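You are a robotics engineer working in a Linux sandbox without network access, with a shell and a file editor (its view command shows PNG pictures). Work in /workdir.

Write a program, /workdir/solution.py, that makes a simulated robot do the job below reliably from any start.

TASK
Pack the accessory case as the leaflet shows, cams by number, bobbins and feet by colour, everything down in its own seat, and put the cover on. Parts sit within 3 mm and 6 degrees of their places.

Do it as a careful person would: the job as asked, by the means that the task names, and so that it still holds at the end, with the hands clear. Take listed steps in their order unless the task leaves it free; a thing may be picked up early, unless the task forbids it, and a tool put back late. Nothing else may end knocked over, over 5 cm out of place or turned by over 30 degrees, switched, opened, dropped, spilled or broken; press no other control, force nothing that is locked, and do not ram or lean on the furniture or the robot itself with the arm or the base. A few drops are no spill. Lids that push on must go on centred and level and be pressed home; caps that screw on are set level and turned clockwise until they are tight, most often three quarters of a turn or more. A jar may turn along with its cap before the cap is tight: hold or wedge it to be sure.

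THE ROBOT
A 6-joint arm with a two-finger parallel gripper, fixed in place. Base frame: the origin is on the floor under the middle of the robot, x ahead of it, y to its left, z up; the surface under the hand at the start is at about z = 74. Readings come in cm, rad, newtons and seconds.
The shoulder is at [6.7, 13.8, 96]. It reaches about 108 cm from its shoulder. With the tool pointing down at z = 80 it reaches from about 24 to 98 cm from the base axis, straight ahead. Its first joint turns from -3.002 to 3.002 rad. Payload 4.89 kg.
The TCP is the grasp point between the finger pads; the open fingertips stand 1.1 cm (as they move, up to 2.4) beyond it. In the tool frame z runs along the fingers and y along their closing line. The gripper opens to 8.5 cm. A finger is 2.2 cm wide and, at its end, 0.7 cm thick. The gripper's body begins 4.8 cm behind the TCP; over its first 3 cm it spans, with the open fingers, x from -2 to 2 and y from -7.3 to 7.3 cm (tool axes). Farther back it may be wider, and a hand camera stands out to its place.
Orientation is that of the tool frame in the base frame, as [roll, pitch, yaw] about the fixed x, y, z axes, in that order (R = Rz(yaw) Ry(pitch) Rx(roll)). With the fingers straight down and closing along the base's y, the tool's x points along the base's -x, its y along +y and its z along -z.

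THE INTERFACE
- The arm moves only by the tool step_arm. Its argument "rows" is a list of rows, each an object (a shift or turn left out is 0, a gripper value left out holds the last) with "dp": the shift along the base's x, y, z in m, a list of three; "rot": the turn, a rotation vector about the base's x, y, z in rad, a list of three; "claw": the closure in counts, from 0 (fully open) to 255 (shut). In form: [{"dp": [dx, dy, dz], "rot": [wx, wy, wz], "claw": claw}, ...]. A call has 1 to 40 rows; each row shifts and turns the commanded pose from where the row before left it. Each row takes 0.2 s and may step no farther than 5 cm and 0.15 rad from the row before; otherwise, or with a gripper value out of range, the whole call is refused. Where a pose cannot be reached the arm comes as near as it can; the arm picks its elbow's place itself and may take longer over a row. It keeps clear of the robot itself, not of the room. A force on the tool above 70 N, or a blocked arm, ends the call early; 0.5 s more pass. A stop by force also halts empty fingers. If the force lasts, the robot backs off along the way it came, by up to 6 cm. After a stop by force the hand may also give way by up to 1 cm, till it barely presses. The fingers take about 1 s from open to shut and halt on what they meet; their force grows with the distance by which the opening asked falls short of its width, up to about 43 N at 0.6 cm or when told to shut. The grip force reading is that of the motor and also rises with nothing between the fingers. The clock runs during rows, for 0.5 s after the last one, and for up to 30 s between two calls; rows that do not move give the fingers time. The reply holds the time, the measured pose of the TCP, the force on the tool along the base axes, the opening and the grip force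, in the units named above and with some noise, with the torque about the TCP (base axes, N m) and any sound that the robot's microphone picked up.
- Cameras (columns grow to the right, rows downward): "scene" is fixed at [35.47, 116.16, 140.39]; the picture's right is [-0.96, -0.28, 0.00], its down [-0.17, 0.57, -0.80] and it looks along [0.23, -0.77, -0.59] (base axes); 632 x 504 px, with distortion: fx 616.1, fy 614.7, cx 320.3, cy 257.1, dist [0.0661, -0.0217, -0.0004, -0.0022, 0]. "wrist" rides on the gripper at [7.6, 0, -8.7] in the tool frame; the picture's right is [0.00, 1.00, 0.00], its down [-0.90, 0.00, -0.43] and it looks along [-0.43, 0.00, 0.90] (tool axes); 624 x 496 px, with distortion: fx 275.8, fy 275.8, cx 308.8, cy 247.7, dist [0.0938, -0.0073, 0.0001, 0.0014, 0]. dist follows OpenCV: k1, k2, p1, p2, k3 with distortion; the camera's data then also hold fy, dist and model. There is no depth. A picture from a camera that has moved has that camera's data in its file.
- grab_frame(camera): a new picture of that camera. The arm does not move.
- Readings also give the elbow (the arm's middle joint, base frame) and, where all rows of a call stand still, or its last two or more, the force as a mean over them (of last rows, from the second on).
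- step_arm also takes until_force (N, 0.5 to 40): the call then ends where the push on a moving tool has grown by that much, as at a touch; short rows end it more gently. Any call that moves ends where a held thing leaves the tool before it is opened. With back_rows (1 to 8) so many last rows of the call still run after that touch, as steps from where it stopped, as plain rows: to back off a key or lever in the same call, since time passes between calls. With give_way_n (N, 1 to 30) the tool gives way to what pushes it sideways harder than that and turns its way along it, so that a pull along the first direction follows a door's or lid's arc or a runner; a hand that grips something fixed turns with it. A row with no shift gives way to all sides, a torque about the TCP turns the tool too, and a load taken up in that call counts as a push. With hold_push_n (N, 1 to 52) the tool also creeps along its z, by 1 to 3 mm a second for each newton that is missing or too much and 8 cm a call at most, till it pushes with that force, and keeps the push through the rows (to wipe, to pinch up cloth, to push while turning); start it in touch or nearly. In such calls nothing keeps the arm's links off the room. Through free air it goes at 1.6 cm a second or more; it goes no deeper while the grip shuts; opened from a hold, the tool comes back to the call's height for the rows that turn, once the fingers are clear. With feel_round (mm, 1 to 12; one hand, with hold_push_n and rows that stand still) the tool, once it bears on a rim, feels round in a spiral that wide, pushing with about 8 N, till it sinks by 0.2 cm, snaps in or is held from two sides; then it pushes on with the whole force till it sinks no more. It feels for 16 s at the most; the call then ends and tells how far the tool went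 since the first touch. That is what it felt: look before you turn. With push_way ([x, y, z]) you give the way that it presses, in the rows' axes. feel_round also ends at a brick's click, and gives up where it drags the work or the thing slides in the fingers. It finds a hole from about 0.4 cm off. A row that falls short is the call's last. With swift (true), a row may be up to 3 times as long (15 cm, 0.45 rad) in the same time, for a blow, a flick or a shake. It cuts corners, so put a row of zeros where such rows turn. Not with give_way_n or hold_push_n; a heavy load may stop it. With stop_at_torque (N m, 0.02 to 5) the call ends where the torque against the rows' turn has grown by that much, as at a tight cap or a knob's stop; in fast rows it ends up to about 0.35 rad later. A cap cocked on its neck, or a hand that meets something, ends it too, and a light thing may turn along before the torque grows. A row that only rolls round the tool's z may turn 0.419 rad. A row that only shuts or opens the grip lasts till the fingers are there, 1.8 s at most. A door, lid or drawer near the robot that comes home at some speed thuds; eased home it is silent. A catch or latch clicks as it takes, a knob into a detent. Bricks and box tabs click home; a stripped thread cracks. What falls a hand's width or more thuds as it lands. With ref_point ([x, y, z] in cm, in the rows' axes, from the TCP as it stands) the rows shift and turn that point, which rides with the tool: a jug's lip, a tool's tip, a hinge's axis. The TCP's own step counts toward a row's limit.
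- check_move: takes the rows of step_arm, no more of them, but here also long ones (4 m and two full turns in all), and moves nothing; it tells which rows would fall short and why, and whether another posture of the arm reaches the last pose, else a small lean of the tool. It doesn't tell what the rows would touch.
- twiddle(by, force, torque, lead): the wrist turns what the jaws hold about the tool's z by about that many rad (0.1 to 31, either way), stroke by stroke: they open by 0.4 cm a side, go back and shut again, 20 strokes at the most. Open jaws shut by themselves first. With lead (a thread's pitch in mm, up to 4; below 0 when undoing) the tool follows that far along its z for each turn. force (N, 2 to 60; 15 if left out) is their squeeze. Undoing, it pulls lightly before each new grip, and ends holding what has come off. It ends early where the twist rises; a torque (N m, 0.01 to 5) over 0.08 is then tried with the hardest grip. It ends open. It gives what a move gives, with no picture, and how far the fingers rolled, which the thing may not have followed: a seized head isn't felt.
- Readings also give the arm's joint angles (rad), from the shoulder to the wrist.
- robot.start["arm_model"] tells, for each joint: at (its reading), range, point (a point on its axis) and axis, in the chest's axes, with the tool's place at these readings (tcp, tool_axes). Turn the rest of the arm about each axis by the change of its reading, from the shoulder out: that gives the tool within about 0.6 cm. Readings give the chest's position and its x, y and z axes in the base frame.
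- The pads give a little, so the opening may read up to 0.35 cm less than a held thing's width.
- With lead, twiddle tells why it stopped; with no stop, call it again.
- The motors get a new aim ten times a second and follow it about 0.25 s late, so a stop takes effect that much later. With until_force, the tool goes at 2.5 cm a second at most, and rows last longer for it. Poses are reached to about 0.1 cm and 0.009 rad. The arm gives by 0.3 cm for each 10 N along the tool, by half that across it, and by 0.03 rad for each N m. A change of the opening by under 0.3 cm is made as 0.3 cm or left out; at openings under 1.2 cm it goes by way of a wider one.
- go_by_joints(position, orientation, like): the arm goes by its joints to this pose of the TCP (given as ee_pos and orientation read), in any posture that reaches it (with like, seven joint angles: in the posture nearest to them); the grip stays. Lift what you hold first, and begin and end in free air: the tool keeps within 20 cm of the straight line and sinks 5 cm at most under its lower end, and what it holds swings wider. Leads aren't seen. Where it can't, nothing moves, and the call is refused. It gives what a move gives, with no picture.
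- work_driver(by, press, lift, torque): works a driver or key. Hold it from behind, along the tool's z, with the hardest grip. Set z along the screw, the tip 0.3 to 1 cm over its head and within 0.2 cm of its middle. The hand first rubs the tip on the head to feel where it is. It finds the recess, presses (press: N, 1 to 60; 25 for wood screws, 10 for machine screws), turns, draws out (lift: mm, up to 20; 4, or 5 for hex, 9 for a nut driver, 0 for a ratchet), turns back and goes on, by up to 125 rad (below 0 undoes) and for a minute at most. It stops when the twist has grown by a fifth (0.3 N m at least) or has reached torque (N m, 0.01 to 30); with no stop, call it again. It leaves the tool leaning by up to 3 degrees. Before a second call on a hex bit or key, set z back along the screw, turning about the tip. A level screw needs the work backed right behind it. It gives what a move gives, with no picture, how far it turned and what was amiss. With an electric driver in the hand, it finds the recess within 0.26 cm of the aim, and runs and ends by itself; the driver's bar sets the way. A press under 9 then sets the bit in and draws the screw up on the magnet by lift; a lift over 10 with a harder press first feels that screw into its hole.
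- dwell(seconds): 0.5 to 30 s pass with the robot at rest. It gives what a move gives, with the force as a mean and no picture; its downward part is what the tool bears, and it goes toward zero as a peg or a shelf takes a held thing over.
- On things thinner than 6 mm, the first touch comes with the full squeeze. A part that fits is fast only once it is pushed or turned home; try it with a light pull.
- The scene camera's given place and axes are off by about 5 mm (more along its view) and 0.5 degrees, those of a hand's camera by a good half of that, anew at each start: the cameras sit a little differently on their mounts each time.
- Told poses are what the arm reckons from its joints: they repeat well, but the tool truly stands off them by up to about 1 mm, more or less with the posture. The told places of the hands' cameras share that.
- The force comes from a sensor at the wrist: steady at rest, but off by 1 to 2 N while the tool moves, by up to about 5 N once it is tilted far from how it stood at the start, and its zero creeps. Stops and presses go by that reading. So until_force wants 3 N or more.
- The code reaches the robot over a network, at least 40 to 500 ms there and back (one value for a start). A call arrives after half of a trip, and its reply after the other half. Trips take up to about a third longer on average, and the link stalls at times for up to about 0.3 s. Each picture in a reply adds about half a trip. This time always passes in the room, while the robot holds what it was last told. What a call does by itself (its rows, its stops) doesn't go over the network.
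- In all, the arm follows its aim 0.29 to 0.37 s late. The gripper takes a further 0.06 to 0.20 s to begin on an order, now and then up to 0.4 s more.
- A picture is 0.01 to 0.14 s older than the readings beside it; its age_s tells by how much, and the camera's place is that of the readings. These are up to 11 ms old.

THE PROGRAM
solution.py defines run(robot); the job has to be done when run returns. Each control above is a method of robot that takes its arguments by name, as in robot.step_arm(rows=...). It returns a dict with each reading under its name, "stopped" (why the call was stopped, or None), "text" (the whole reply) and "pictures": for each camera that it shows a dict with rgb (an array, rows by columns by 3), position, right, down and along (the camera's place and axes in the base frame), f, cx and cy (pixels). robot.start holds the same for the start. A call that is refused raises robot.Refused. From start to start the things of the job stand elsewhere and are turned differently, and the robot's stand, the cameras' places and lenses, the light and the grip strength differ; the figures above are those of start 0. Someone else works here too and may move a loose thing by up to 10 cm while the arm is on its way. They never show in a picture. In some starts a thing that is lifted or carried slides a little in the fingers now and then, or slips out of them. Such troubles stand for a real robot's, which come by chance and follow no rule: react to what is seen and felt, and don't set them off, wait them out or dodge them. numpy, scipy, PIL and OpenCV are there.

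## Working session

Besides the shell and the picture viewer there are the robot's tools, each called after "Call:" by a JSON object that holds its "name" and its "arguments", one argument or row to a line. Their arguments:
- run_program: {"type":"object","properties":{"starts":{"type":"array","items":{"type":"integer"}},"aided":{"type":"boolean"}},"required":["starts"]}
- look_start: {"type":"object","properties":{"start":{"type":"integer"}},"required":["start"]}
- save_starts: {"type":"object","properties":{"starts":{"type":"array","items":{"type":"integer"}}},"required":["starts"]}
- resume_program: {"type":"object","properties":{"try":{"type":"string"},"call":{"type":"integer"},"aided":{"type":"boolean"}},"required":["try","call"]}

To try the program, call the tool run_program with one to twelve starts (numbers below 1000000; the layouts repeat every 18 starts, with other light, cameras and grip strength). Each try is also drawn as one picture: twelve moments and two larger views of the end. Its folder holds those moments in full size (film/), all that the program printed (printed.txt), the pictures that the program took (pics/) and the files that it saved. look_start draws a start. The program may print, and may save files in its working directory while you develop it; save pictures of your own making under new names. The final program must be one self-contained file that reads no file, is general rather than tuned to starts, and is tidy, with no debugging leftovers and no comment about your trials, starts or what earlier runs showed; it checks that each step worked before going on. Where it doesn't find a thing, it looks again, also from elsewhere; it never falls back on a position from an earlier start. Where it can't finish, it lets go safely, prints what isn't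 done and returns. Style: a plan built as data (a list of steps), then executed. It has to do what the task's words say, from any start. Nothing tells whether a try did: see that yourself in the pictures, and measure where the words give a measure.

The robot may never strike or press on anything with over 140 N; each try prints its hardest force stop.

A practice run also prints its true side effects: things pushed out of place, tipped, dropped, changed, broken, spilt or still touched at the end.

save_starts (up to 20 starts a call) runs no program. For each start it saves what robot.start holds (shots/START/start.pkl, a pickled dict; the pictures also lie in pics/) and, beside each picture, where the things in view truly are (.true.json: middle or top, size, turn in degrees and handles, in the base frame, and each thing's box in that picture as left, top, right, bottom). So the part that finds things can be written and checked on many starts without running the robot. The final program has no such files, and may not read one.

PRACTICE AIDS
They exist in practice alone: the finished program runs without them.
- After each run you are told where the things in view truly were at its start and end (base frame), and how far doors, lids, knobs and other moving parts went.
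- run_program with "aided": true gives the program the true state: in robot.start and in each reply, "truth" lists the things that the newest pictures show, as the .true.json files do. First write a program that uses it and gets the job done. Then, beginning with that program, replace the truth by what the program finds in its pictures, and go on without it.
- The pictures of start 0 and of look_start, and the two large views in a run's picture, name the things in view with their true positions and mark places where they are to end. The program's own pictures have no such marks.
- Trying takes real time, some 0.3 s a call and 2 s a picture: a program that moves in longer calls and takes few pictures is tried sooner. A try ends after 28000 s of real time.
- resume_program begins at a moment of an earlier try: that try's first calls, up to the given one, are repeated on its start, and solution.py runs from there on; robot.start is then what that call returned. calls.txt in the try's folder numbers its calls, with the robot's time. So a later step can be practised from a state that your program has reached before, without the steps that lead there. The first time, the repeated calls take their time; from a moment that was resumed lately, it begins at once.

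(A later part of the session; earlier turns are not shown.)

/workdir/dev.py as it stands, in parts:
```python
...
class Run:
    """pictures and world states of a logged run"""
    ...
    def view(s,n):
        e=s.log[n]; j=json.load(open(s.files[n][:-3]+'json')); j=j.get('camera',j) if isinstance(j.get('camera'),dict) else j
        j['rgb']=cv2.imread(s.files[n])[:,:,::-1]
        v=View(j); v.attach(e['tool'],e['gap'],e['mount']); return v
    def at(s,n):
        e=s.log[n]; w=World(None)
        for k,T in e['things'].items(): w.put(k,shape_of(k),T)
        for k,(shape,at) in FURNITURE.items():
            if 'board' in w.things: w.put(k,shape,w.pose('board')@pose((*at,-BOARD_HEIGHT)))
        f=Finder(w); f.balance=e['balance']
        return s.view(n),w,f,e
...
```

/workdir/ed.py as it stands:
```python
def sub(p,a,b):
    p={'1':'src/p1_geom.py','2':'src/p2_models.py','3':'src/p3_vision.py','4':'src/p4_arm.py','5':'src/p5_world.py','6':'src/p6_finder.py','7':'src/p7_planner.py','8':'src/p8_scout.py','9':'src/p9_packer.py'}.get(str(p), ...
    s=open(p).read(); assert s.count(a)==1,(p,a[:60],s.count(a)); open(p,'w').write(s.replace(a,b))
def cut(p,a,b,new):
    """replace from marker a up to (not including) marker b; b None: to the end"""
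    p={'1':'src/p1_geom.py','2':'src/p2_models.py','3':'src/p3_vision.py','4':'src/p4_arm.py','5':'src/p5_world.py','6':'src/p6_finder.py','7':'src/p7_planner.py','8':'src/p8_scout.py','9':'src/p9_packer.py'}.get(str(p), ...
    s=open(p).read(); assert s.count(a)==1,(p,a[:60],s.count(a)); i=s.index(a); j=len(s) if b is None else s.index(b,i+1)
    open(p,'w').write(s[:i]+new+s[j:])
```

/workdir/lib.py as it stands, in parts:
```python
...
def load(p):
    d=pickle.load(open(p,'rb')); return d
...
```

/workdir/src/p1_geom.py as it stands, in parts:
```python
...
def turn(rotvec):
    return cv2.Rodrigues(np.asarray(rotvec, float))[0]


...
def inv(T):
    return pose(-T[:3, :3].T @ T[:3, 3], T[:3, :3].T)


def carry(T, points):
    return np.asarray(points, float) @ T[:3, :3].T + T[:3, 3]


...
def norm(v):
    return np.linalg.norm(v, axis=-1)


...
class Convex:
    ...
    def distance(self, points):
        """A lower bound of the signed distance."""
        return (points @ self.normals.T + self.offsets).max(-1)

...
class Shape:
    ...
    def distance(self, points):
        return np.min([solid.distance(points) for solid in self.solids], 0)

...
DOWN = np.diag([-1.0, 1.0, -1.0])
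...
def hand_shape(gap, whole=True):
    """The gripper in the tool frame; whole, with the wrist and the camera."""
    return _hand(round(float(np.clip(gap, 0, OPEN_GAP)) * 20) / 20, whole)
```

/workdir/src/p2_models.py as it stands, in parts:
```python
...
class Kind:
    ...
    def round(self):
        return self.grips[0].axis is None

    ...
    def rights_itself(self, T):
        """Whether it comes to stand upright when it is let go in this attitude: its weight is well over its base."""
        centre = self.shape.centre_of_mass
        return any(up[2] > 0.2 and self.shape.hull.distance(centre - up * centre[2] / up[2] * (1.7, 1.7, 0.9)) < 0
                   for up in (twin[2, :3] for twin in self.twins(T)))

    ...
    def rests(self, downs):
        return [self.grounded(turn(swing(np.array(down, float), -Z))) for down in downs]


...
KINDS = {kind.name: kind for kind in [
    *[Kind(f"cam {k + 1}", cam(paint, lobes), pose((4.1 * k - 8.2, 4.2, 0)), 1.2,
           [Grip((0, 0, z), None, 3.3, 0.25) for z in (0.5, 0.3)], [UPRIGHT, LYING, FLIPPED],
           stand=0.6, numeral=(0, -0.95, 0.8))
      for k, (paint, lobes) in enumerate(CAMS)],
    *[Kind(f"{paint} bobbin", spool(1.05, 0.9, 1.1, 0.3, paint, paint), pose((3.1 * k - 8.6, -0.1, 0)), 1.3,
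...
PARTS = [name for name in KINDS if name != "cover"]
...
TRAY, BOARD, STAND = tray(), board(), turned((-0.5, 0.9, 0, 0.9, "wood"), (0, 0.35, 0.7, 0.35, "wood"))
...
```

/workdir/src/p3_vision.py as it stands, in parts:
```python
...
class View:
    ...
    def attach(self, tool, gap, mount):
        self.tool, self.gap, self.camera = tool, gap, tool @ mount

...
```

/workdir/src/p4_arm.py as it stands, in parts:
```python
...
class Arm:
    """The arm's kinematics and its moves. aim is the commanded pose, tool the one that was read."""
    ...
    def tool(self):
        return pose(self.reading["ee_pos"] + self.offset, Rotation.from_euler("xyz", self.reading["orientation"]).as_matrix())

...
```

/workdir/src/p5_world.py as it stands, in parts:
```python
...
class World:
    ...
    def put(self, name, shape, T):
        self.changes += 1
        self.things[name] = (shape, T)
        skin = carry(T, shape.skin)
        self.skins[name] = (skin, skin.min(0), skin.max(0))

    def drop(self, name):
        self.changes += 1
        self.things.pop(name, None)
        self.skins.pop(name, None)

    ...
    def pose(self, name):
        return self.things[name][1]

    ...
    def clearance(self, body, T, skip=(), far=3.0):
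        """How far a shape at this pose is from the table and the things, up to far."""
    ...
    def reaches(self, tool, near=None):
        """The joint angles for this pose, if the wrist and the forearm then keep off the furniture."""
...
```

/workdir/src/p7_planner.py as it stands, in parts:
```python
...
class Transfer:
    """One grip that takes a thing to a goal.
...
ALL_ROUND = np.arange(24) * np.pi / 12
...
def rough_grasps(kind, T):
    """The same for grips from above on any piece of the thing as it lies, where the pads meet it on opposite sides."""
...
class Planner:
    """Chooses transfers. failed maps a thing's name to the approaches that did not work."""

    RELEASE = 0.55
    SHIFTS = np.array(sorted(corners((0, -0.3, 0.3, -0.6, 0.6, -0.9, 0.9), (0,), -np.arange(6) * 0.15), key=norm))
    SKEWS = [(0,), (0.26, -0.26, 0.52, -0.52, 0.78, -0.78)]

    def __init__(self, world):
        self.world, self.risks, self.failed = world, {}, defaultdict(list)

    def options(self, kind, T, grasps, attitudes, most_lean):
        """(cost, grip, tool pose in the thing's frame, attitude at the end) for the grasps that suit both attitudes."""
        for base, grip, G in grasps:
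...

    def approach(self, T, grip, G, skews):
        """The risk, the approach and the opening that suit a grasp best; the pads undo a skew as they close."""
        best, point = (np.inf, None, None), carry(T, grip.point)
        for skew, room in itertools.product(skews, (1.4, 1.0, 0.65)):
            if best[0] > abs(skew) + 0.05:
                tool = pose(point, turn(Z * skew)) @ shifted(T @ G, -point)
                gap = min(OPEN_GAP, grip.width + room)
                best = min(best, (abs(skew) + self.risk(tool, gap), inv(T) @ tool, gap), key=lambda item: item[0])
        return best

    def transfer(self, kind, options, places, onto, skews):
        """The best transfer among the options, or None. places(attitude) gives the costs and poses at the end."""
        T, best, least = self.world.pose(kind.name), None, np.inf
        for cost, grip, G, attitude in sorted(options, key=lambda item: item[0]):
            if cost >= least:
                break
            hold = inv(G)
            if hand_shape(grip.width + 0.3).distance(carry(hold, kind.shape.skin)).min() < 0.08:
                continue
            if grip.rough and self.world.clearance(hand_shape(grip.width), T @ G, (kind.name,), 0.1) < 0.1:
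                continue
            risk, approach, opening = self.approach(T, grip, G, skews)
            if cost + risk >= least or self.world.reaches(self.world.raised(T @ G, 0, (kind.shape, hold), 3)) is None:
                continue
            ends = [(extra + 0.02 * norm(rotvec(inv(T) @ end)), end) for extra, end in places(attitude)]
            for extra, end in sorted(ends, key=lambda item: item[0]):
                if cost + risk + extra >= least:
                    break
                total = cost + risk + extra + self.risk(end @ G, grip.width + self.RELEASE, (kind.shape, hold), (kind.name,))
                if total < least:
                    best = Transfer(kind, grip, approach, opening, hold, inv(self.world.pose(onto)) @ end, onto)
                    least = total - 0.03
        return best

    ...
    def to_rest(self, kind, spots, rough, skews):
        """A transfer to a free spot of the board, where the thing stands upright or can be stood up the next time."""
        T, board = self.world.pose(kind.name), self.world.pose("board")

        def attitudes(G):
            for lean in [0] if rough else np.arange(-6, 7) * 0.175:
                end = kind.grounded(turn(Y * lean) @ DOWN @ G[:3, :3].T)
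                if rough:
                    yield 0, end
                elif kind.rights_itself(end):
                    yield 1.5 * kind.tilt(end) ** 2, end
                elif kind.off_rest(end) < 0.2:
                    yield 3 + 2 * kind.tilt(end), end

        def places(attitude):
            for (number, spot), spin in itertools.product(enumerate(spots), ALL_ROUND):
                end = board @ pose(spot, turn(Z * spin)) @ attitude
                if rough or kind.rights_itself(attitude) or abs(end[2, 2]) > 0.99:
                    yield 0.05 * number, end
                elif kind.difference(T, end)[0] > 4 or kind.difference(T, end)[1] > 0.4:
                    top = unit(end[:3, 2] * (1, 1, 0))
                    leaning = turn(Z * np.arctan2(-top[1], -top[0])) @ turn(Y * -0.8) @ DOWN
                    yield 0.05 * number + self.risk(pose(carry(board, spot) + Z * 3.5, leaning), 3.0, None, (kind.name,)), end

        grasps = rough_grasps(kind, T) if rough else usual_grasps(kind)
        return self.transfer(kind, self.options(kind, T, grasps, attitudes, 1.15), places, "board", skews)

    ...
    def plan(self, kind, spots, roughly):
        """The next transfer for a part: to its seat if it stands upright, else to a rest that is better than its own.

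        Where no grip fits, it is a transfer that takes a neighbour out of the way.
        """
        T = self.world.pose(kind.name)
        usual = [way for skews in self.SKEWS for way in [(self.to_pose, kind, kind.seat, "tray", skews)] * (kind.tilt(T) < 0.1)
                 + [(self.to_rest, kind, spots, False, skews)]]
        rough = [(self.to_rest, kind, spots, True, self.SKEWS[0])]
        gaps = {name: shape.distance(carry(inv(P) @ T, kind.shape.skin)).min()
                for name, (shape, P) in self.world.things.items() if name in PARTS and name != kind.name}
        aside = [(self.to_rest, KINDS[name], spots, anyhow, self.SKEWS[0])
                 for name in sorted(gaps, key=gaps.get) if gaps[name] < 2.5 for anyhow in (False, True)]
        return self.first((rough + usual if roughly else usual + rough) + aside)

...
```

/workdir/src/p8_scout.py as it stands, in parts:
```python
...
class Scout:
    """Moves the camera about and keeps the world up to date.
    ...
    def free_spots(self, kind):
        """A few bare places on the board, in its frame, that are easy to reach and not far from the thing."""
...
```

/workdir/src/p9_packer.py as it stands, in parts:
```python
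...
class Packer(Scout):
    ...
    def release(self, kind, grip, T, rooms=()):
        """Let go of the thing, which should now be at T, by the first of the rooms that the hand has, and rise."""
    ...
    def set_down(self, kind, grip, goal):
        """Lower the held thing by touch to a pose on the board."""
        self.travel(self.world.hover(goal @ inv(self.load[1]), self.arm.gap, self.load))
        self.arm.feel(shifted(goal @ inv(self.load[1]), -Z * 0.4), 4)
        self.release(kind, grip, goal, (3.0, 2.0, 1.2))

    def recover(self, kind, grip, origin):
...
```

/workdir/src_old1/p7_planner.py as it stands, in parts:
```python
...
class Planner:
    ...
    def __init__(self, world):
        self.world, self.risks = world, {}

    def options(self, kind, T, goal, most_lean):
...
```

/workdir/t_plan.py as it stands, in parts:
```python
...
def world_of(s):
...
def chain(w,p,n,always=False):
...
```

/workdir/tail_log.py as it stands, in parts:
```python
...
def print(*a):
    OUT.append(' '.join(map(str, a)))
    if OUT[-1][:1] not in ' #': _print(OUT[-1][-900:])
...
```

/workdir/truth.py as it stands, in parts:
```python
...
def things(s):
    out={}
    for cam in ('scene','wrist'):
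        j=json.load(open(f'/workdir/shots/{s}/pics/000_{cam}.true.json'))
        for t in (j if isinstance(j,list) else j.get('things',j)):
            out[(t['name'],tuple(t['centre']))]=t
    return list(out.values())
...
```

```bash
cd /workdir && export OMP_NUM_THREADS=1 OPENBLAS_NUM_THREADS=1 && cat > t_x.py <<'EOF'
exec(open('/workdir/t_plan.py').read().split("if __name__")[0])
r=Run('026_start183'); ns=list(r.log); v,w,f,e=r.at(ns[12]); vs=[]
for n in ns[:11]:
    v=r.view(n); v.attach(v.tool,v.gap,e['mount']); vs.append(v)
s=Scout.__new__(Scout)
n=[n for n in r.log if n>636][0]; v,w,f,e=r.at(n)
w.arm=Arm(types.SimpleNamespace(start=pickle.load(open('shots/3/start.pkl','rb')))); s.world,s.finder,s.overview,s.load=w,f,vs,None
for name,(sh,P) in w.things.items(): print(name,P[:3,3])
k=KINDS['white foot']; T=w.pose(k.name); print(T); sp=s.free_spots(k); print([carry(w.pose('board'),p) for p in sp]); p=Planner(w)
_t=p.transfer
def transfer(kind,options,places,onto,skews):
    options=sorted(options,key=lambda o:o[0]); print(len(options),[round(o[0],2) for o in options[::20]][:20])
    for cost,grip,G,att in [o for o in options if o[0]<4][::3][:14]:
        risk,ap,op=p.approach(T,grip,G,skews); tool=T@G
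        near=min(w.things,key=lambda n:w.clearance(hand_shape(grip.width+1),tool,[m for m in w.things if m!=n]))
        print('%.2f'%cost,'p',tool[:3,3]-carry(T,k.shape.middle),'z',tool[:3,2],'x',tool[:3,0],'risk',risk,'clear %.2f'%w.clearance(hand_shape(grip.width+1),tool),near,'reach',w.reaches(tool) is not None)
    return _t(kind,options,places,onto,skews)
p.transfer=transfer; p.plan(k,sp,False)
EOF
python t_x.py
```

```text
tray [74.56 33.96 76.86]
board [80.   33.98 75.26]
leaflet [95.7  34.95 74.06]
left basket [75.8  87.28 74.06]
right basket [ 75.6  -19.32  74.06]
cover [82.47 60.48 75.26]
reel [87.97 29.24 75.26]
oiler [94.11  5.55 75.26]
needle tube [78.52 -0.45 75.26]
brush [67.84 70.47 75.26]
cam 1's stand [81.02 10.5  75.86]
cam 1 [78.77 42.15 76.86]
cam 2 [78.77 38.05 76.86]
cam 3's stand [74.57  3.52 75.86]
cam 3 [78.76 33.95 76.86]
cam 4's stand [68.06 10.5  75.86]
cam 4 [78.76 29.85 76.86]
cam 5's stand [81.07 17.48 75.86]
cam 5 [78.76 25.75 76.86]
black bobbin's stand [68.02  3.5  75.76]
black bobbin [74.47 42.56 76.86]
pink bobbin's stand [68.01 17.45 75.76]
pink bobbin [74.47 39.46 76.86]
teal bobbin's stand [81.04  3.49 75.76]
teal bobbin [74.47 36.36 76.86]
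orange bobbin's stand [74.54 10.51 75.76]
orange bobbin [74.46 33.26 76.86]
grey foot [70.32 42.56 76.86]
brass foot [70.32 39.26 76.86]
white foot [85.76 -0.95 76.09]
wooden ring [88.69 -0.59 74.06]
[[ 0.16  0.02 -0.99 85.76]
 [ 0.   -1.   -0.02 -0.95]
 [-0.99  0.   -0.16 76.09]
 [ 0.    0.    0.    1.  ]]
[array([86.95,  4.96, 75.26]), array([86.97, 14.96, 75.26]), array([87.01, 36.96, 75.26]), array([69.04, 57.  , 75.26])]
164 [np.float64(2.01), np.float64(2.31), np.float64(6.58), np.float64(6.97), np.float64(7.27), np.float64(7.56), np.float64(7.94), np.float64(9.03), np.float64(10.29)]
2.01 p [-1.73 -1.04  1.85] z [ 0.81  0.02 -0.58] x [0.58 0.01 0.81] risk inf clear -0.91 right basket reach False
2.03 p [-1.28 -1.03  2.2 ] z [ 0.63  0.02 -0.77] x [0.77 0.02 0.63] risk inf clear -0.26 right basket reach True
2.06 p [-1.85 -1.05  1.93] z [ 0.81  0.02 -0.58] x [-0.58 -0.01 -0.81] risk inf clear -0.84 right basket reach False
2.07 p [-1.18 -1.03  2.08] z [ 0.63  0.02 -0.77] x [-0.77 -0.02 -0.63] risk inf clear -0.33 right basket reach True
2.11 p [-1.85 -1.05  1.93] z [ 0.81  0.02 -0.58] x [-0.58 -0.01 -0.81] risk inf clear -0.84 right basket reach False
2.25 p [-0.66 -1.02  2.3 ] z [ 0.41  0.01 -0.91] x [0.91 0.02 0.41] risk inf clear -0.30 white foot reach True
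2.30 p [-1.18 -1.03  2.08] z [ 0.63  0.02 -0.77] x [0.77 0.02 0.63] risk inf clear -0.33 right basket reach True
2.31 p [-0.66 -1.02  2.3 ] z [ 0.41  0.01 -0.91] x [-0.91 -0.02 -0.41] risk inf clear -0.30 white foot reach True
2.35 p [-1.18 -1.03  2.08] z [ 0.63  0.02 -0.77] x [-0.77 -0.02 -0.63] risk inf clear -0.33 right basket reach True
2.45 p [-0.93 -1.02  2.18] z [ 0.41  0.01 -0.91] x [-0.91 -0.02 -0.41] risk inf clear -0.12 white foot reach True
2.70 p [-1.73 -1.04  1.85] z [ 0.81  0.02 -0.58] x [0.58 0.01 0.81] risk inf clear -0.91 right basket reach False
2.75 p [-1.85 -1.05  1.93] z [ 0.81  0.02 -0.58] x [-0.58 -0.01 -0.81] risk inf clear -0.84 right basket reach False
```

```bash
cd /workdir && export OMP_NUM_THREADS=1 OPENBLAS_NUM_THREADS=1 && cp -r src src_bak_2220 && cat > e1.py <<'EOF'
from ed import *
cut(7,'''        def places(attitude):
            for (number, spot), spin in itertools.product(enumerate(spots), ALL_ROUND):''','''        grasps = rough_grasps(kind, T) if rough''','''        def places(attitude):
            for (number, spot), spin in itertools.product(enumerate(spots), ALL_ROUND):
                used = sum(norm(old - spot) < 5 for old in self.rested[kind.name])
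                yield 0.05 * number + 0.3 * used, board @ pose(spot, turn(Z * spin)) @ attitude

''')
sub(7,'''                total = cost + risk + extra + self.risk(end @ G, grip.width + self.RELEASE, (kind.shape, hold), (kind.name,))
                if total < least:
                    best = Transfer(kind, grip, approach, opening, hold, inv(self.world.pose(onto)) @ end, onto)
                    least = total - 0.03
''','''                total = cost + risk + extra + self.prospect(kind, end)
                if total < least:
                    total += self.risk(end @ G, grip.width + self.RELEASE, (kind.shape, hold), (kind.name,))
                if total < least:
                    best = Transfer(kind, grip, approach, opening, hold, inv(self.world.pose(onto)) @ end, onto)
                    least = total - 0.03
''')
sub(7,'''    def approach(self, T, grip, G, skews):''','''    def prospect(self, kind, T):
        """A cost for how little room the leaning hand will have to stand up a thing that is laid down at T."""
        if kind.rights_itself(T) or abs(T[2, 2]) > 0.99:
            return 0
        grip = kind.grips[0]
        leaning = turn(Z * np.arctan2(-T[1, 2], -T[0, 2])) @ turn(Y * -0.85) @ DOWN
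        tool = pose(carry(T, grip.point) + Z * 0.8 - 2 * leaning[:, 2], leaning)
        return min(2, self.risk(tool, grip.width + 2.5, None, (kind.name,)))

    def approach(self, T, grip, G, skews):''')
sub(7,'''    """Chooses transfers. failed maps a thing's name to the approaches that did not work."""''','''    """Chooses transfers.

    failed maps a thing's name to the approaches that did not work, rested to the spots where it has been set down.
    """''')
sub(7,'''        self.world, self.risks, self.failed = world, {}, defaultdict(list)''','''        self.world, self.risks = world, {}
        self.failed, self.rested = defaultdict(list), defaultdict(list)''')
sub(9,'''        self.release(kind, grip, goal, (3.0, 2.0, 1.2))''','''        self.release(kind, grip, goal, (3.0, 2.0, 1.2))
        self.planner.rested[kind.name].append(carry(inv(self.world.pose("board")) @ goal, kind.shape.middle))''')
EOF
python e1.py && cat >> t_x.py <<'EOF'
p=Planner(w); chain(w,p,'white foot',True)
EOF
python t_x.py | tail -5; cat t_rand.py
```

```text
2.70 p [-1.73 -1.04  1.85] z [ 0.81  0.02 -0.58] x [0.58 0.01 0.81] risk inf clear -0.91 right basket reach False
2.75 p [-1.85 -1.05  1.93] z [ 0.81  0.02 -0.58] x [-0.58 -0.01 -0.81] risk inf clear -0.84 right basket reach False
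    white foot    board   tilt  99> 90 lean  9/ 0 room 0.17/0.65 open +1.00 yaw    1/  15 [0.3  0.   2.23] w0.8 0.2s
    white foot    board   tilt  99> 25 lean 54/20 room 0.21/0.79 open +1.40 yaw   15/  15 [-0.9   0.    2.08] w0.8 0.1s
    white foot    tray    tilt   0>  0 lean  0/ 0 room 0.70/0.55 open +1.40 yaw  105/ 180 [0.   0.   1.58] w0.9 0.1s
"""random resting places next to obstacles: is there a plan?"""
exec(open('/workdir/t_plan.py').read().split("if __name__")[0])
from multiprocessing import Pool
def one(seed):
    rng=np.random.default_rng(seed); s=int(rng.integers(18)); w=world_of(s); i=int(rng.integers(16)); name=PARTS[i]; k=KINDS[name]
    for n in PARTS[:i]: w.put(n,KINDS[n].shape,w.pose('tray')@KINDS[n].seat)
    w.drop(name); B=w.pose('board'); where=rng.choice(['tray','on','on','cover','leaflet'])
    for _ in range(3000):
        rest=pose(R=turn(Z*rng.uniform(0,7)))@k.rests([k.downs[rng.integers(len(k.downs))]])[0]
        if where=='on': T=w.pose('tray')@pose((rng.uniform(-10,10),rng.uniform(-6,6),rng.choice([.02,.47])))@rest
        else: T=B@pose((rng.uniform(-15,15),rng.uniform(-39,39),.02))@rest
        if where=='on':
            if w.clearance(k.shape,T,(),.5)>0: break
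        elif 0<w.clearance(k.shape,T,[n for n in w.things if n!=where],1)<.5 and w.clearance(k.shape,T,('board',),.5)>0: break
    else: return None
    w.put(name,k.shape,T); p=Planner(w); t=time.process_time()
    try:
        tr=p.plan(k,spots_of(w,k),w.over_tray(T[:3,3],0) and k.tilt(T)>.7); r='%s %s %s'%('ASIDE '+tr.kind.name if tr.kind is not k else '',tr.onto,'R'*tr.grip.rough)
    except Trouble: r='FAIL'
    return '%d s%d %s %s tilt %.0f at %s: %s %.0fs'%(seed,s,name,where,np.degrees(k.tilt(T)),carry(inv(w.pose('tray')),T[:3,3]),r,time.process_time()-t)
with Pool(2) as p:
    R=[l for l in p.map(one,range(int(sys.argv[1]),int(sys.argv[2])),chunksize=2) if l]
print(len(R)); print('\n'.join(l for l in R if 'FAIL' in l or 'ASIDE' in l or int(l.split()[-1][:-1])>15))
```

```bash
cd /workdir && export OMP_NUM_THREADS=1 OPENBLAS_NUM_THREADS=1 && cat > e1.py <<'EOF'
from ed import *
cut(7,'''        def places(attitude):
            for (number, spot), spin in itertools.product(enumerate(spots), ALL_ROUND):''','''        grasps = rough_grasps(kind, T) if rough''','''        def places(attitude):
            for (number, spot), spin in itertools.product(enumerate(spots), ALL_ROUND):
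                yield 0.05 * number, board @ pose(spot, turn(Z * spin)) @ attitude

''')
sub(7,'''        return min(2, self.risk(tool, grip.width + 2.5, None, (kind.name,)))''','''        visits = sum(norm(place - T[:3, 3]) < 5 for place in self.visited[kind.name])
        return min(2, self.risk(tool, grip.width + 2.5, None, (kind.name,))) + 0.4 * visits''')
sub(7,'rested to the spots where it has been set down.','visited to the places where it has lain.')
sub(7,'self.failed, self.rested =','self.failed, self.visited =')
sub(9,'''
        self.planner.rested[kind.name].append(carry(inv(self.world.pose("board")) @ goal, kind.shape.middle))''','')
sub(7,'''        T = self.world.pose(kind.name)
        usual = [''','''        T = self.world.pose(kind.name)
        self.visited[kind.name].append(T[:3, 3])
        usual = [''')
EOF
python e1.py && cat > t_chain.py <<'EOF'
"""random resting places: how many transfers to the seat?"""
exec(open('/workdir/t_plan.py').read().split("if __name__")[0])
from multiprocessing import Pool
import io,contextlib
def one(seed):
    rng=np.random.default_rng(seed); s=int(rng.choice([3,6,12,13,int(rng.integers(18)),int(rng.integers(18))])); w=world_of(s); i=int(rng.integers(16)); name=PARTS[i]; k=KINDS[name]
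    for n in PARTS[:i]:
        if KINDS[n].stand: w.put(n+"'s stand",STAND,w.pose(n))
        w.put(n,KINDS[n].shape,w.pose('tray')@KINDS[n].seat)
    if k.stand: w.put(name+"'s stand",STAND,w.pose(name))
    w.drop(name); B=w.pose('board')
    for _ in range(3000):
        rest=pose(R=turn(Z*rng.uniform(0,7)))@k.rests([k.downs[rng.integers(1,len(k.downs))]])[0]
        T=B@pose((rng.uniform(-13,13),rng.uniform(-35,35),.02))@rest
        if w.clearance(k.shape,T,('board',),.5)>0: break
    w.put(name,k.shape,T); p=Planner(w); t=time.process_time(); out=io.StringIO()
    with contextlib.redirect_stdout(out): chain(w,p,name,True)
    o=out.getvalue(); return seed,s,name,o.count('\n'),' tray ' in o,time.process_time()-t,o
with Pool(2) as p: R=p.map(one,range(int(sys.argv[1]),int(sys.argv[2])),chunksize=2)
print(Counter((r[3],r[4]) for r in R), 'max time %.0f'%max(r[5] for r in R))
for r in R:
    if r[3]>3 or not r[4]: print(r[:6]); print(r[6])
EOF
time python t_chain.py 0 200
```

```text
Counter({(2, True): 143, (3, True): 50, (1, False): 5, (4, True): 2}) max time 21
(16, 9, 'pink bobbin', 1, False, 10.617009000000001)
    pink bobbin FAIL no grip fits 10.6s

(21, 12, 'grey foot', 1, False, 3.594667146999999)
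    grey foot FAIL no grip fits 3.6s

(22, 13, 'cam 4', 4, True, 7.637646223000001)
    cam 4         board   tilt 180>170 lean  0/10 room 0.39/0.29 open +1.40 yaw  117/  90 [-0.   -0.    2.19] w3.3 2.7s
    cam 4         board   tilt 180> 90 lean 60/30 room 0.29/0.43 open +1.40 yaw  -90/ -90 [-0.9  -0.    2.04] w3.3 4.2s
    cam 4         board   tilt  90> 25 lean 45/20 room 0.61/0.40 open +1.40 yaw  -90/ -90 [0.   0.   2.04] w3.3 0.4s
    cam 4         tray    tilt   0>  0 lean  0/ 0 room 0.42/0.31 open +1.40 yaw -165/  60 [0.   0.   2.04] w3.3 0.3s

(62, 13, 'white foot', 1, False, 1.5022078630000024)
    white foot FAIL no grip fits 1.5s

(109, 6, 'reel', 1, False, 17.392694360000007)
    reel FAIL no grip fits 17.5s

(176, 13, 'cam 3', 4, True, 12.081007617000012)
    cam 3         board   tilt 180>170 lean  0/10 room 0.39/0.32 open +1.40 yaw  179/ -90 [ 0.   -0.    2.19] w3.3 5.9s
    cam 3         board   tilt 180> 80 lean 60/40 room 0.30/0.26 open +1.40 yaw   90/ -90 [-0.9  -0.    2.19] w3.3 5.2s
    cam 3         board   tilt  90> 25 lean 45/20 room 0.66/0.42 open +1.40 yaw  -90/ -90 [-0.   -0.    2.04] w3.3 0.5s
    cam 3         tray    tilt   0>  0 lean  0/ 0 room 0.42/0.22 open +1.40 yaw -150/  45 [0.   0.   2.04] w3.3 0.6s

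(180, 13, 'brass foot', 1, False, 8.415512382999992)
    brass foot FAIL no grip fits 8.4s

real	3m0.504s
user	5m54.927s
sys	0m0.212s
```

```bash
cd /workdir && export OMP_NUM_THREADS=1 OPENBLAS_NUM_THREADS=1 && cat > t_x.py <<'EOF'
exec(open('/workdir/t_plan.py').read().split("if __name__")[0])
for seed in (16,21,62,109,180):
    rng=np.random.default_rng(seed); s=int(rng.choice([3,6,12,13,int(rng.integers(18)),int(rng.integers(18))])); w=world_of(s); i=int(rng.integers(16)); name=PARTS[i]; k=KINDS[name]
    for n in PARTS[:i]:
        if KINDS[n].stand: w.put(n+"'s stand",STAND,w.pose(n))
        w.put(n,KINDS[n].shape,w.pose('tray')@KINDS[n].seat)
    if k.stand: w.put(name+"'s stand",STAND,w.pose(name))
    w.drop(name); B=w.pose('board')
    for _ in range(3000):
        rest=pose(R=turn(Z*rng.uniform(0,7)))@k.rests([k.downs[rng.integers(1,len(k.downs))]])[0]
        T=B@pose((rng.uniform(-13,13),rng.uniform(-35,35),.02))@rest
        if w.clearance(k.shape,T,('board',),.5)>0: break
    print(seed,name,T[:3,3],carry(inv(B),T[:3,3]),sorted((round(w.clearance(k.shape,T,[m for m in w.things if m!=n],9),1),n) for n in w.things if n!='board')[:0], [(n,round(float(sh.distance(carry(inv(P)@T,k.shape.skin)).min()),1)) for n,(sh,P) in w.things.items() if sh.distance(carry(inv(P)@T,k.shape.skin)).min()<7], w.reaches(pose(T[:3,3]+Z*2,DOWN)) is not None)
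EOF
python t_x.py
```

```text
16 pink bobbin [84.82 53.24 76.25] [ 9.82 24.24  1.05] [] [('board', 0.0), ('leaflet', 5.2), ('cover', 0.2)] False
21 grey foot [95.39 37.8  76.77] [10.39 13.8   1.57] [] [('board', 0.0), ('leaflet', 5.1), ('cover', 1.1)] False
62 white foot [95.79 47.39 76.05] [10.79 23.39  0.85] [] [('board', 0.0), ('leaflet', 4.4), ('cover', 0.4)] False
109 reel [91.7  69.53 76.69] [11.7  35.53  1.49] [] [('board', 0.0), ('left basket', 3.7), ('cover', 2.1)] False
180 brass foot [98.06 49.76 76.77] [13.06 25.76  1.57] [] [('board', 0.0), ('leaflet', 2.6), ('cover', 2.3)] False
```

```bash
cd /workdir && grep -n "pack brush" -A60 runs/026_start183/trace.txt | cut -c1-170 | head -75
```

```text
390:# pack brush t1874 [746]
391-    plan brush onto tray open 2.40 w 1.0 grip [-0.    0.    2.33] lean 15/15 skew 0 [746 0.2s]
392-    track brush 0.72 moved [-0.06  0.06] -0.7 [749 0.0s]
393-    fingers asked 0.00 gap 1.01 force 28 F [-0.9  0.3  1.3] [752 0.0s]
394-    track brush 0.70 moved [-0.05  0.1 ] 0.0 [753 0.0s]
395-    follow_load SLID still 0.50 n102 drop 0.68 (0.15) free 0.72 [0.   0.09] [756 0.1s]
396-    big tray 0.80 n548 moved [ 0.05 -0.03 -0.  ] -0.05 [756]
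397-    feel stop 0.53 short, F [ 0.2 -0.2  0.6] M [ 0.03 -0.04  0.05] [762 0.0s]
398-    lower short 0.28 miss [-0.02  0.02] F [ 0.2 -0.2  0.6] [762 0.0s]
399-    follow_load  still 0.64 n96 drop 0.71 (-0.10) free 0.81 [-0.06 -0.04] [764 0.1s]
400-    big tray 0.74 n436 moved [0.01 0.01 0.  ] -0.03 [764]
401-    feel stop 0.50 short, F [-0.2 -0.4  1.4] M [ 0.09 -0.04  0.08] [770 0.0s]
402-    lower short 0.25 miss [-0.01  0.  ] F [-0.2 -0.4  1.4] [770 0.0s]
403-    follow_load  still 0.67 n96 drop 0.70 (-0.10) free 0.81 [-0.05 -0.04] [772 0.2s]
404-    big tray 0.73 n441 moved [-0.   -0.02  0.  ] -0.03 [772]
405-    feel stop 1.02 short, F [-0.3 -0.9  1.9] M [ 0.17 -0.03  0.06] [776 0.0s]
406-    lower short 0.77 miss [ 0.03 -0.  ] F [-0.3 -0.9  1.9] [776 0.0s]
407-    follow_load  still 0.67 n96 drop 0.71 (-0.10) free 0.80 [-0.06 -0.04] [778 0.1s]
408-    big tray 0.73 n444 moved [ 0.01 -0.01 -0.  ] -0.03 [778]
409-    feel stop 0.50 short, F [-0.2 -0.7  1.1] M [ 0.12 -0.05  0.07] [782 0.0s]
410-    lower short 0.25 miss [-0.03 -0.02] F [-0.2 -0.7  1.1] [782 0.0s]
411-    follow_load  still 0.66 n96 drop 0.73 (0.23) free 0.80 [-0.05 -0.04] [784 0.1s]
412-    big tray 0.73 n438 moved [ 0.01 -0.02  0.  ] -0.02 [784]
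413-    feel stop 0.55 short, F [-0.1 -1.   1. ] M [ 0.16 -0.04  0.05] [789 0.0s]
414-    lower short 0.30 miss [0.06 0.04] F [-0.1 -1.   1. ] [789 0.0s]
415-    follow_load  still 0.62 n96 drop 0.65 (-0.10) free 0.75 [-0.05 -0.04] [791 0.1s]
416-    big tray 0.73 n432 moved [ 0.   -0.03 -0.  ] -0.01 [791]
417-    feel stop 0.51 short, F [ 0.4 -0.3  1.8] M [ 0.03 -0.01  0.07] [795 0.0s]
418-    lower short 0.26 miss [-0.06  0.02] F [ 0.4 -0.3  1.8] [795 0.0s]
419-    follow_load  still 0.67 n96 drop 0.70 (-0.10) free 0.80 [-0.06 -0.04] [797 0.1s]
420-    big tray 0.71 n438 moved [-0.02 -0.    0.  ] -0.00 [797]
421-    feel stop 0.98 short, F [-0.2 -0.8  1.3] M [ 0.15 -0.06  0.07] [802 0.0s]
422-    lower short 0.73 miss [-0.   -0.02] F [-0.2 -0.8  1.3] [802 0.0s]
423-    follow_load  still 0.64 n96 drop 0.70 (-0.10) free 0.78 [-0.05 -0.04] [804 0.1s]
424-    big tray 0.72 n445 moved [-0.01 -0.01  0.  ] -0.04 [804]
425-    feel stop 1.00 short, F [ 0.1 -0.6  0.9] M [ 0.11 -0.03  0.05] [808 0.0s]
426-    lower short 0.75 miss [0.01 0.  ] F [ 0.1 -0.6  0.9] [808 0.0s]
427-    follow_load  still 0.60 n96 drop 0.63 (-0.10) free 0.75 [-0.05 -0.04] [810 0.1s]
428-    big tray 0.71 n443 moved [-0.02 -0.02  0.  ] -0.02 [810]
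429-    feel stop 1.03 short, F [-0.5 -0.2  1.1] M [ 0.1  -0.06  0.06] [817 0.0s]
430-    lower short 0.78 miss [0.03 0.04] F [-0.5 -0.2  1.1] [817 0.0s]
431-    follow_load  still 0.64 n96 drop 0.69 (-0.10) free 0.79 [-0.05 -0.04] [819 0.2s]
432-    big tray 0.72 n447 moved [-0.04 -0.02  0.  ] -0.03 [819]
433-    feel stop 0.99 short, F [-0.3 -0.2  0.9] M [ 0.06 -0.07  0.07] [825 0.0s]
434-    lower short 0.74 miss [0.05 0.03] F [-0.3 -0.2  0.9] [825 0.0s]
435-    follow_load  still 0.57 n96 drop 0.62 (-0.09) free 0.71 [-0.05 -0.03] [827 0.1s]
436-    big tray 0.75 n438 moved [-0.02 -0.    0.  ] -0.07 [827]
437-    feel stop 0.49 short, F [ 0.1 -0.1  2. ] M [ 0.08 -0.06  0.07] [831 0.0s]
438-    lower short 0.24 miss [0.01 0.04] F [ 0.1 -0.1  2. ] [831 0.0s]
439-    follow_load  still 0.62 n96 drop 0.71 (-0.10) free 0.76 [-0.06 -0.03] [833 0.1s]
440-    big tray 0.74 n442 moved [-0.01  0.    0.  ] -0.06 [833]
441-    feel stop 0.50 short, F [ 0.  -0.4  1.5] M [0.12 0.01 0.04] [838 0.0s]
442-    lower short 0.25 miss [0.03 0.01] F [ 0.  -0.4  1.5] [838 0.0s]
443-brush: it does not go into its seat
444-    feel stop 0.64 short, F [-0.1 -0.6  0.7] M [ 0.1  -0.04  0.07] [842 0.0s]
445-    search brush 0.72 [86.88 12.99 75.96] yaw -91.0 tilt 0  [851 1.0s]
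446-    inspect brush [86.96 12.96 75.96] 0.81 [86.88 12.99 75.96] yaw -91.0 tilt 0 TRUE [86.8, 13.0, 75.9] y-90 t0 [851 1.2s]
447-    plan brush onto tray open 2.40 w 1.0 grip [0.   0.   2.33] lean 0/0 skew 0 [851 0.0s]
448-    track brush 0.86 moved [-0.03  0.05] 0.8 [854 0.0s]
449-    fingers asked 0.00 gap 1.01 force 28 F [-1.1  0.   1.8] [857 0.0s]
450-    track brush 0.80 moved [-0.1  -0.04] 0.0 [858 0.0s]
```

```bash
cd /workdir && grep -n "pack needle tube" -A100 runs/026_start189/trace.txt | grep -v "search\|big tray" | cut -c1-190 | head -80
```

```text
254:# pack needle tube t868 [414]
255-    plan needle tube onto tray open 2.88 w 1.5 grip [0.   0.   1.58] lean 0/0 skew 0 [414 0.1s]
256-    track needle tube 0.68 moved [-0.08 -0.05] 0.0 [417 0.0s]
257-    fingers asked 0.98 gap 1.43 force 19 F [ 0.2 -0.3  1.2] [420 0.0s]
258-    track needle tube 0.70 moved [-0.11  0.03] 0.0 [421 0.0s]
259-    DROPPED needle tube at [68.34 24.49 88.39] [424]
260-needle tube: the held thing left the tool
263-    inspect needle tube [69.35 23.39 76.26] 0.57 [71.68 24.56 77.59] yaw -15.7 tilt 90 TRUE [71.5, 24.1, 78.0] y-66 t78 [431 3.5s]
264-    plan reel onto board open 4.40 w 3.0 grip [0.   0.   1.51] lean 0/0 skew 0 [431 41.3s]
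265-    track reel 0.76 moved [0.01 0.01] -0.0 [434 0.0s]
266-    fingers asked 2.00 gap 3.00 force 33 F [ 2.8 -1.5  0.6] [437 0.0s]
267-    track reel 0.63 moved [-0.09 -0.02] 0.0 [438 0.0s]
268-    feel stop 0.40 short, F [ 0.3 -0.3  1.1] M [ 0.1  -0.06  0.  ] [441 0.0s]
270-    inspect reel [63.87 46.15 77.36] 0.93 [63.71 46.15 77.36] yaw 0.0 tilt 0 TRUE [63.7, 46.0, 77.3] y-124 t0 [449 1.0s]
271-    confirm needle tube False [453 0.0s]
274-    inspect needle tube [71.68 24.56 77.59] 0.59 [70.67 24.52 77.68] yaw -7.4 tilt 92 TRUE [70.7, 24.4, 77.5] y173 t89 [453 6.7s]
275-    plan needle tube onto board open 2.88 w 1.5 grip [-0.9  -0.    2.33] lean 22/10 skew 15 [453 22.6s]
276-    track needle tube 0.79 moved [-0.04 -0.02] 0.0 [456 0.0s]
277-    fingers asked 0.98 gap 1.15 force 16 F [-7.8  0.9  8.5] [459 0.0s]
278-    track needle tube 0.38 moved [-0.07  0.04] -0.0 [460 0.0s]
279-    feel stop -0.48 short, F [-1.9  0.2  2.1] M [ 0.15 -0.04 -0.03] [461 0.0s]
280-needle tube: the fingers did not keep it
283-    inspect needle tube [70.35 22.04 76.26] 0.55 [71.02 24.5  77.57] yaw -1.3 tilt 88 TRUE [71.0, 24.4, 77.5] y178 t90 [468 6.2s]
284-    plan cam 4 onto board open 3.95 w 3.3 grip [ 0.9  -0.    2.19] lean 30/10 skew 0 [468 31.4s]
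285-    track cam 4 0.46 moved [-0.05  0.11] 1.6 [471 0.0s]
286-cam 4: the fingers did not get it
287-    track cam 4 0.37 moved [ 0.06 -0.07] 1.0 [481 0.0s]
288-    gauge cam 4 0.42 off [-0.06  0.08  0.03] [-5.26  2.3  -0.95] [481 0.1s]
289-    shows_through 0.34 [481 0.0s]
290-    confirm cam 4 False [481 0.1s]
292-    inspect cam 4 [73.62 25.16 77.26] 0.74 [74.15 24.94 77.27] yaw -89.7 tilt 1 TRUE [74.1, 24.8, 77.2] y-90 t0 [481 2.5s]
293-    confirm needle tube False [485 0.0s]
296-    inspect needle tube [71.02 24.5  77.57] 0.57 [71.06 24.49 77.56] yaw -1.3 tilt 88 TRUE [71.0, 24.4, 77.5] y178 t90 [485 4.2s]
297-    plan cam 5 onto board open 4.70 w 3.3 grip [-0.6  -0.    2.04] lean 15/10 skew 0 [485 30.1s]
298-    track cam 5 0.30 moved [0.23 0.01] 0.5 [490 0.0s]
299-cam 5: it is not where it was
300-    track cam 5 0.33 moved [0.03 0.01] 0.4 [496 0.0s]
301-    gauge cam 5 0.33 off [0.02 0.01 0.08] [-2.53 -3.57  0.12] [496 0.1s]
302-    shows_through 0.37 [496 0.0s]
303-    confirm cam 5 False [496 0.1s]
305-    inspect cam 5 [73.69 20.95 77.26] 0.79 [74.23 20.89 77.27] yaw -88.1 tilt 0 TRUE [74.2, 20.8, 77.2] y-89 t0 [496 2.5s]
306-    confirm needle tube False [502 0.0s]
309-    inspect needle tube [71.06 24.49 77.56] 0.54 [71.07 24.51 77.53] yaw -1.3 tilt 88 TRUE [71.0, 24.4, 77.5] y178 t90 [502 4.1s]
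310-    plan cam 4 onto board open 4.70 w 3.3 grip [-0.6  -0.    2.19] lean 29/10 skew 0 [502 31.9s]
311-    track cam 4 0.84 moved [-0.   -0.07] -0.1 [507 0.0s]
312-    fingers asked 2.30 gap 3.28 force 32 F [1.6 1.  2. ] [510 0.0s]
313-    track cam 4 0.81 moved [-0.09 -0.11] -0.0 [511 0.0s]
314-    feel stop 0.37 short, F [ 0.7 -0.5  1.8] M [0.07 0.02 0.01] [514 0.0s]
316-    inspect cam 4 [81.92 12.17 76.15] 0.89 [81.88 12.39 75.66] yaw -89.0 tilt 0 TRUE [81.9, 12.3, 75.6] y-89 t0 [522 0.9s]
317-    confirm needle tube False [526 0.0s]
320-    inspect needle tube [71.07 24.51 77.53] 0.56 [70.99 24.48 77.53] yaw -1.8 tilt 88 TRUE [71.0, 24.3, 77.5] y178 t90 [526 4.2s]
321-    plan needle tube onto board open 2.13 w 1.5 grip [0.9  0.   2.33] lean 23/20 skew 15 [526 21.5s]
322-    track needle tube 0.78 moved [0.   0.01] -0.0 [529 0.0s]
323-    fingers asked 0.98 gap 1.43 force 18 F [ 2.7 -0.8  2.5] [532 0.0s]
324-    track needle tube 0.37 moved [-0.01  0.  ] 0.0 [533 0.0s]
325-    feel stop -0.33 short, F [-0.1  0.3  0.3] M [-0.11 -0.07  0.  ] [534 0.0s]
326-needle tube: the fingers did not keep it
329-    inspect needle tube [70.91 21.99 76.26] 0.58 [70.88 24.49 77.57] yaw 9.0 tilt 88 TRUE [70.9, 24.3, 77.5] y-171 t90 [541 6.2s]
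330-    plan needle tube onto board open 2.88 w 1.5 grip [-0.9   0.    1.88] lean 43/40 skew 30 [541 9.9s]
331-    track needle tube 0.80 moved [-0.02 -0.01] -0.0 [546 0.0s]
332-    fingers asked 0.98 gap 1.68 force 29 F [0.3 0.3 4.4] [549 0.0s]
333-    track needle tube 0.36 moved [-0.02  0.02] 0.0 [550 0.0s]
334-    feel stop -0.04 short, F [-2.5  0.2  1.1] M [ 0.19 -0.31  0.04] [551 0.0s]
335-needle tube: the fingers did not keep it
338-    inspect needle tube [71.28 22.03 76.26] 0.60 [70.79 24.52 77.57] yaw 16.1 tilt 88 TRUE [70.8, 24.4, 77.5] y-165 t90 [558 6.1s]
339-    plan needle tube onto board open 2.05 w 1.4 grip [0.9  0.   2.33] lean 20/10 skew 0 [558 3.3s]
340-    track needle tube 0.82 moved [-0.03  0.01] -0.0 [563 0.0s]
341-    feel stop 0.33 short, F [ 0.  -1.8  0.7] M [ 0.14 -0.13 -0.02] [565 0.0s]
342-needle tube: the hand met something on its way down
343-    confirm needle tube False [571 0.0s]
346-    inspect needle tube [70.8  24.54 77.57] 0.66 [70.79 24.55 77.52] yaw 15.9 tilt 88 TRUE [70.8, 24.4, 77.5] y-165 t90 [571 4.3s]
347-    plan needle tube onto board open 2.88 w 1.5 grip [-0.6   0.    2.03] lean 43/40 skew 30 [571 9.3s]
348-    track needle tube 0.78 moved [-0.07 -0.02] -0.0 [575 0.0s]
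349-    fingers asked 0.98 gap 1.65 force 21 F [5.8 0.9 7.1] [578 0.0s]
350-    track needle tube 0.38 moved [-0.06 -0.04] 0.0 [579 0.0s]
352-    inspect needle tube [81.93  6.17 77.81] 0.88 [82.31  6.53 75.99] yaw -179.0 tilt 90 TRUE [82.3, 6.4, 75.9] y-180 t90 [592 1.0s]
353-    plan needle tube onto board open 2.80 w 1.4 grip [0.9  0.   1.88] lean 45/40 skew 0 [592 0.7s]
354-    track needle tube 0.78 moved [0.01 0.04] 0.0 [595 0.0s]
```

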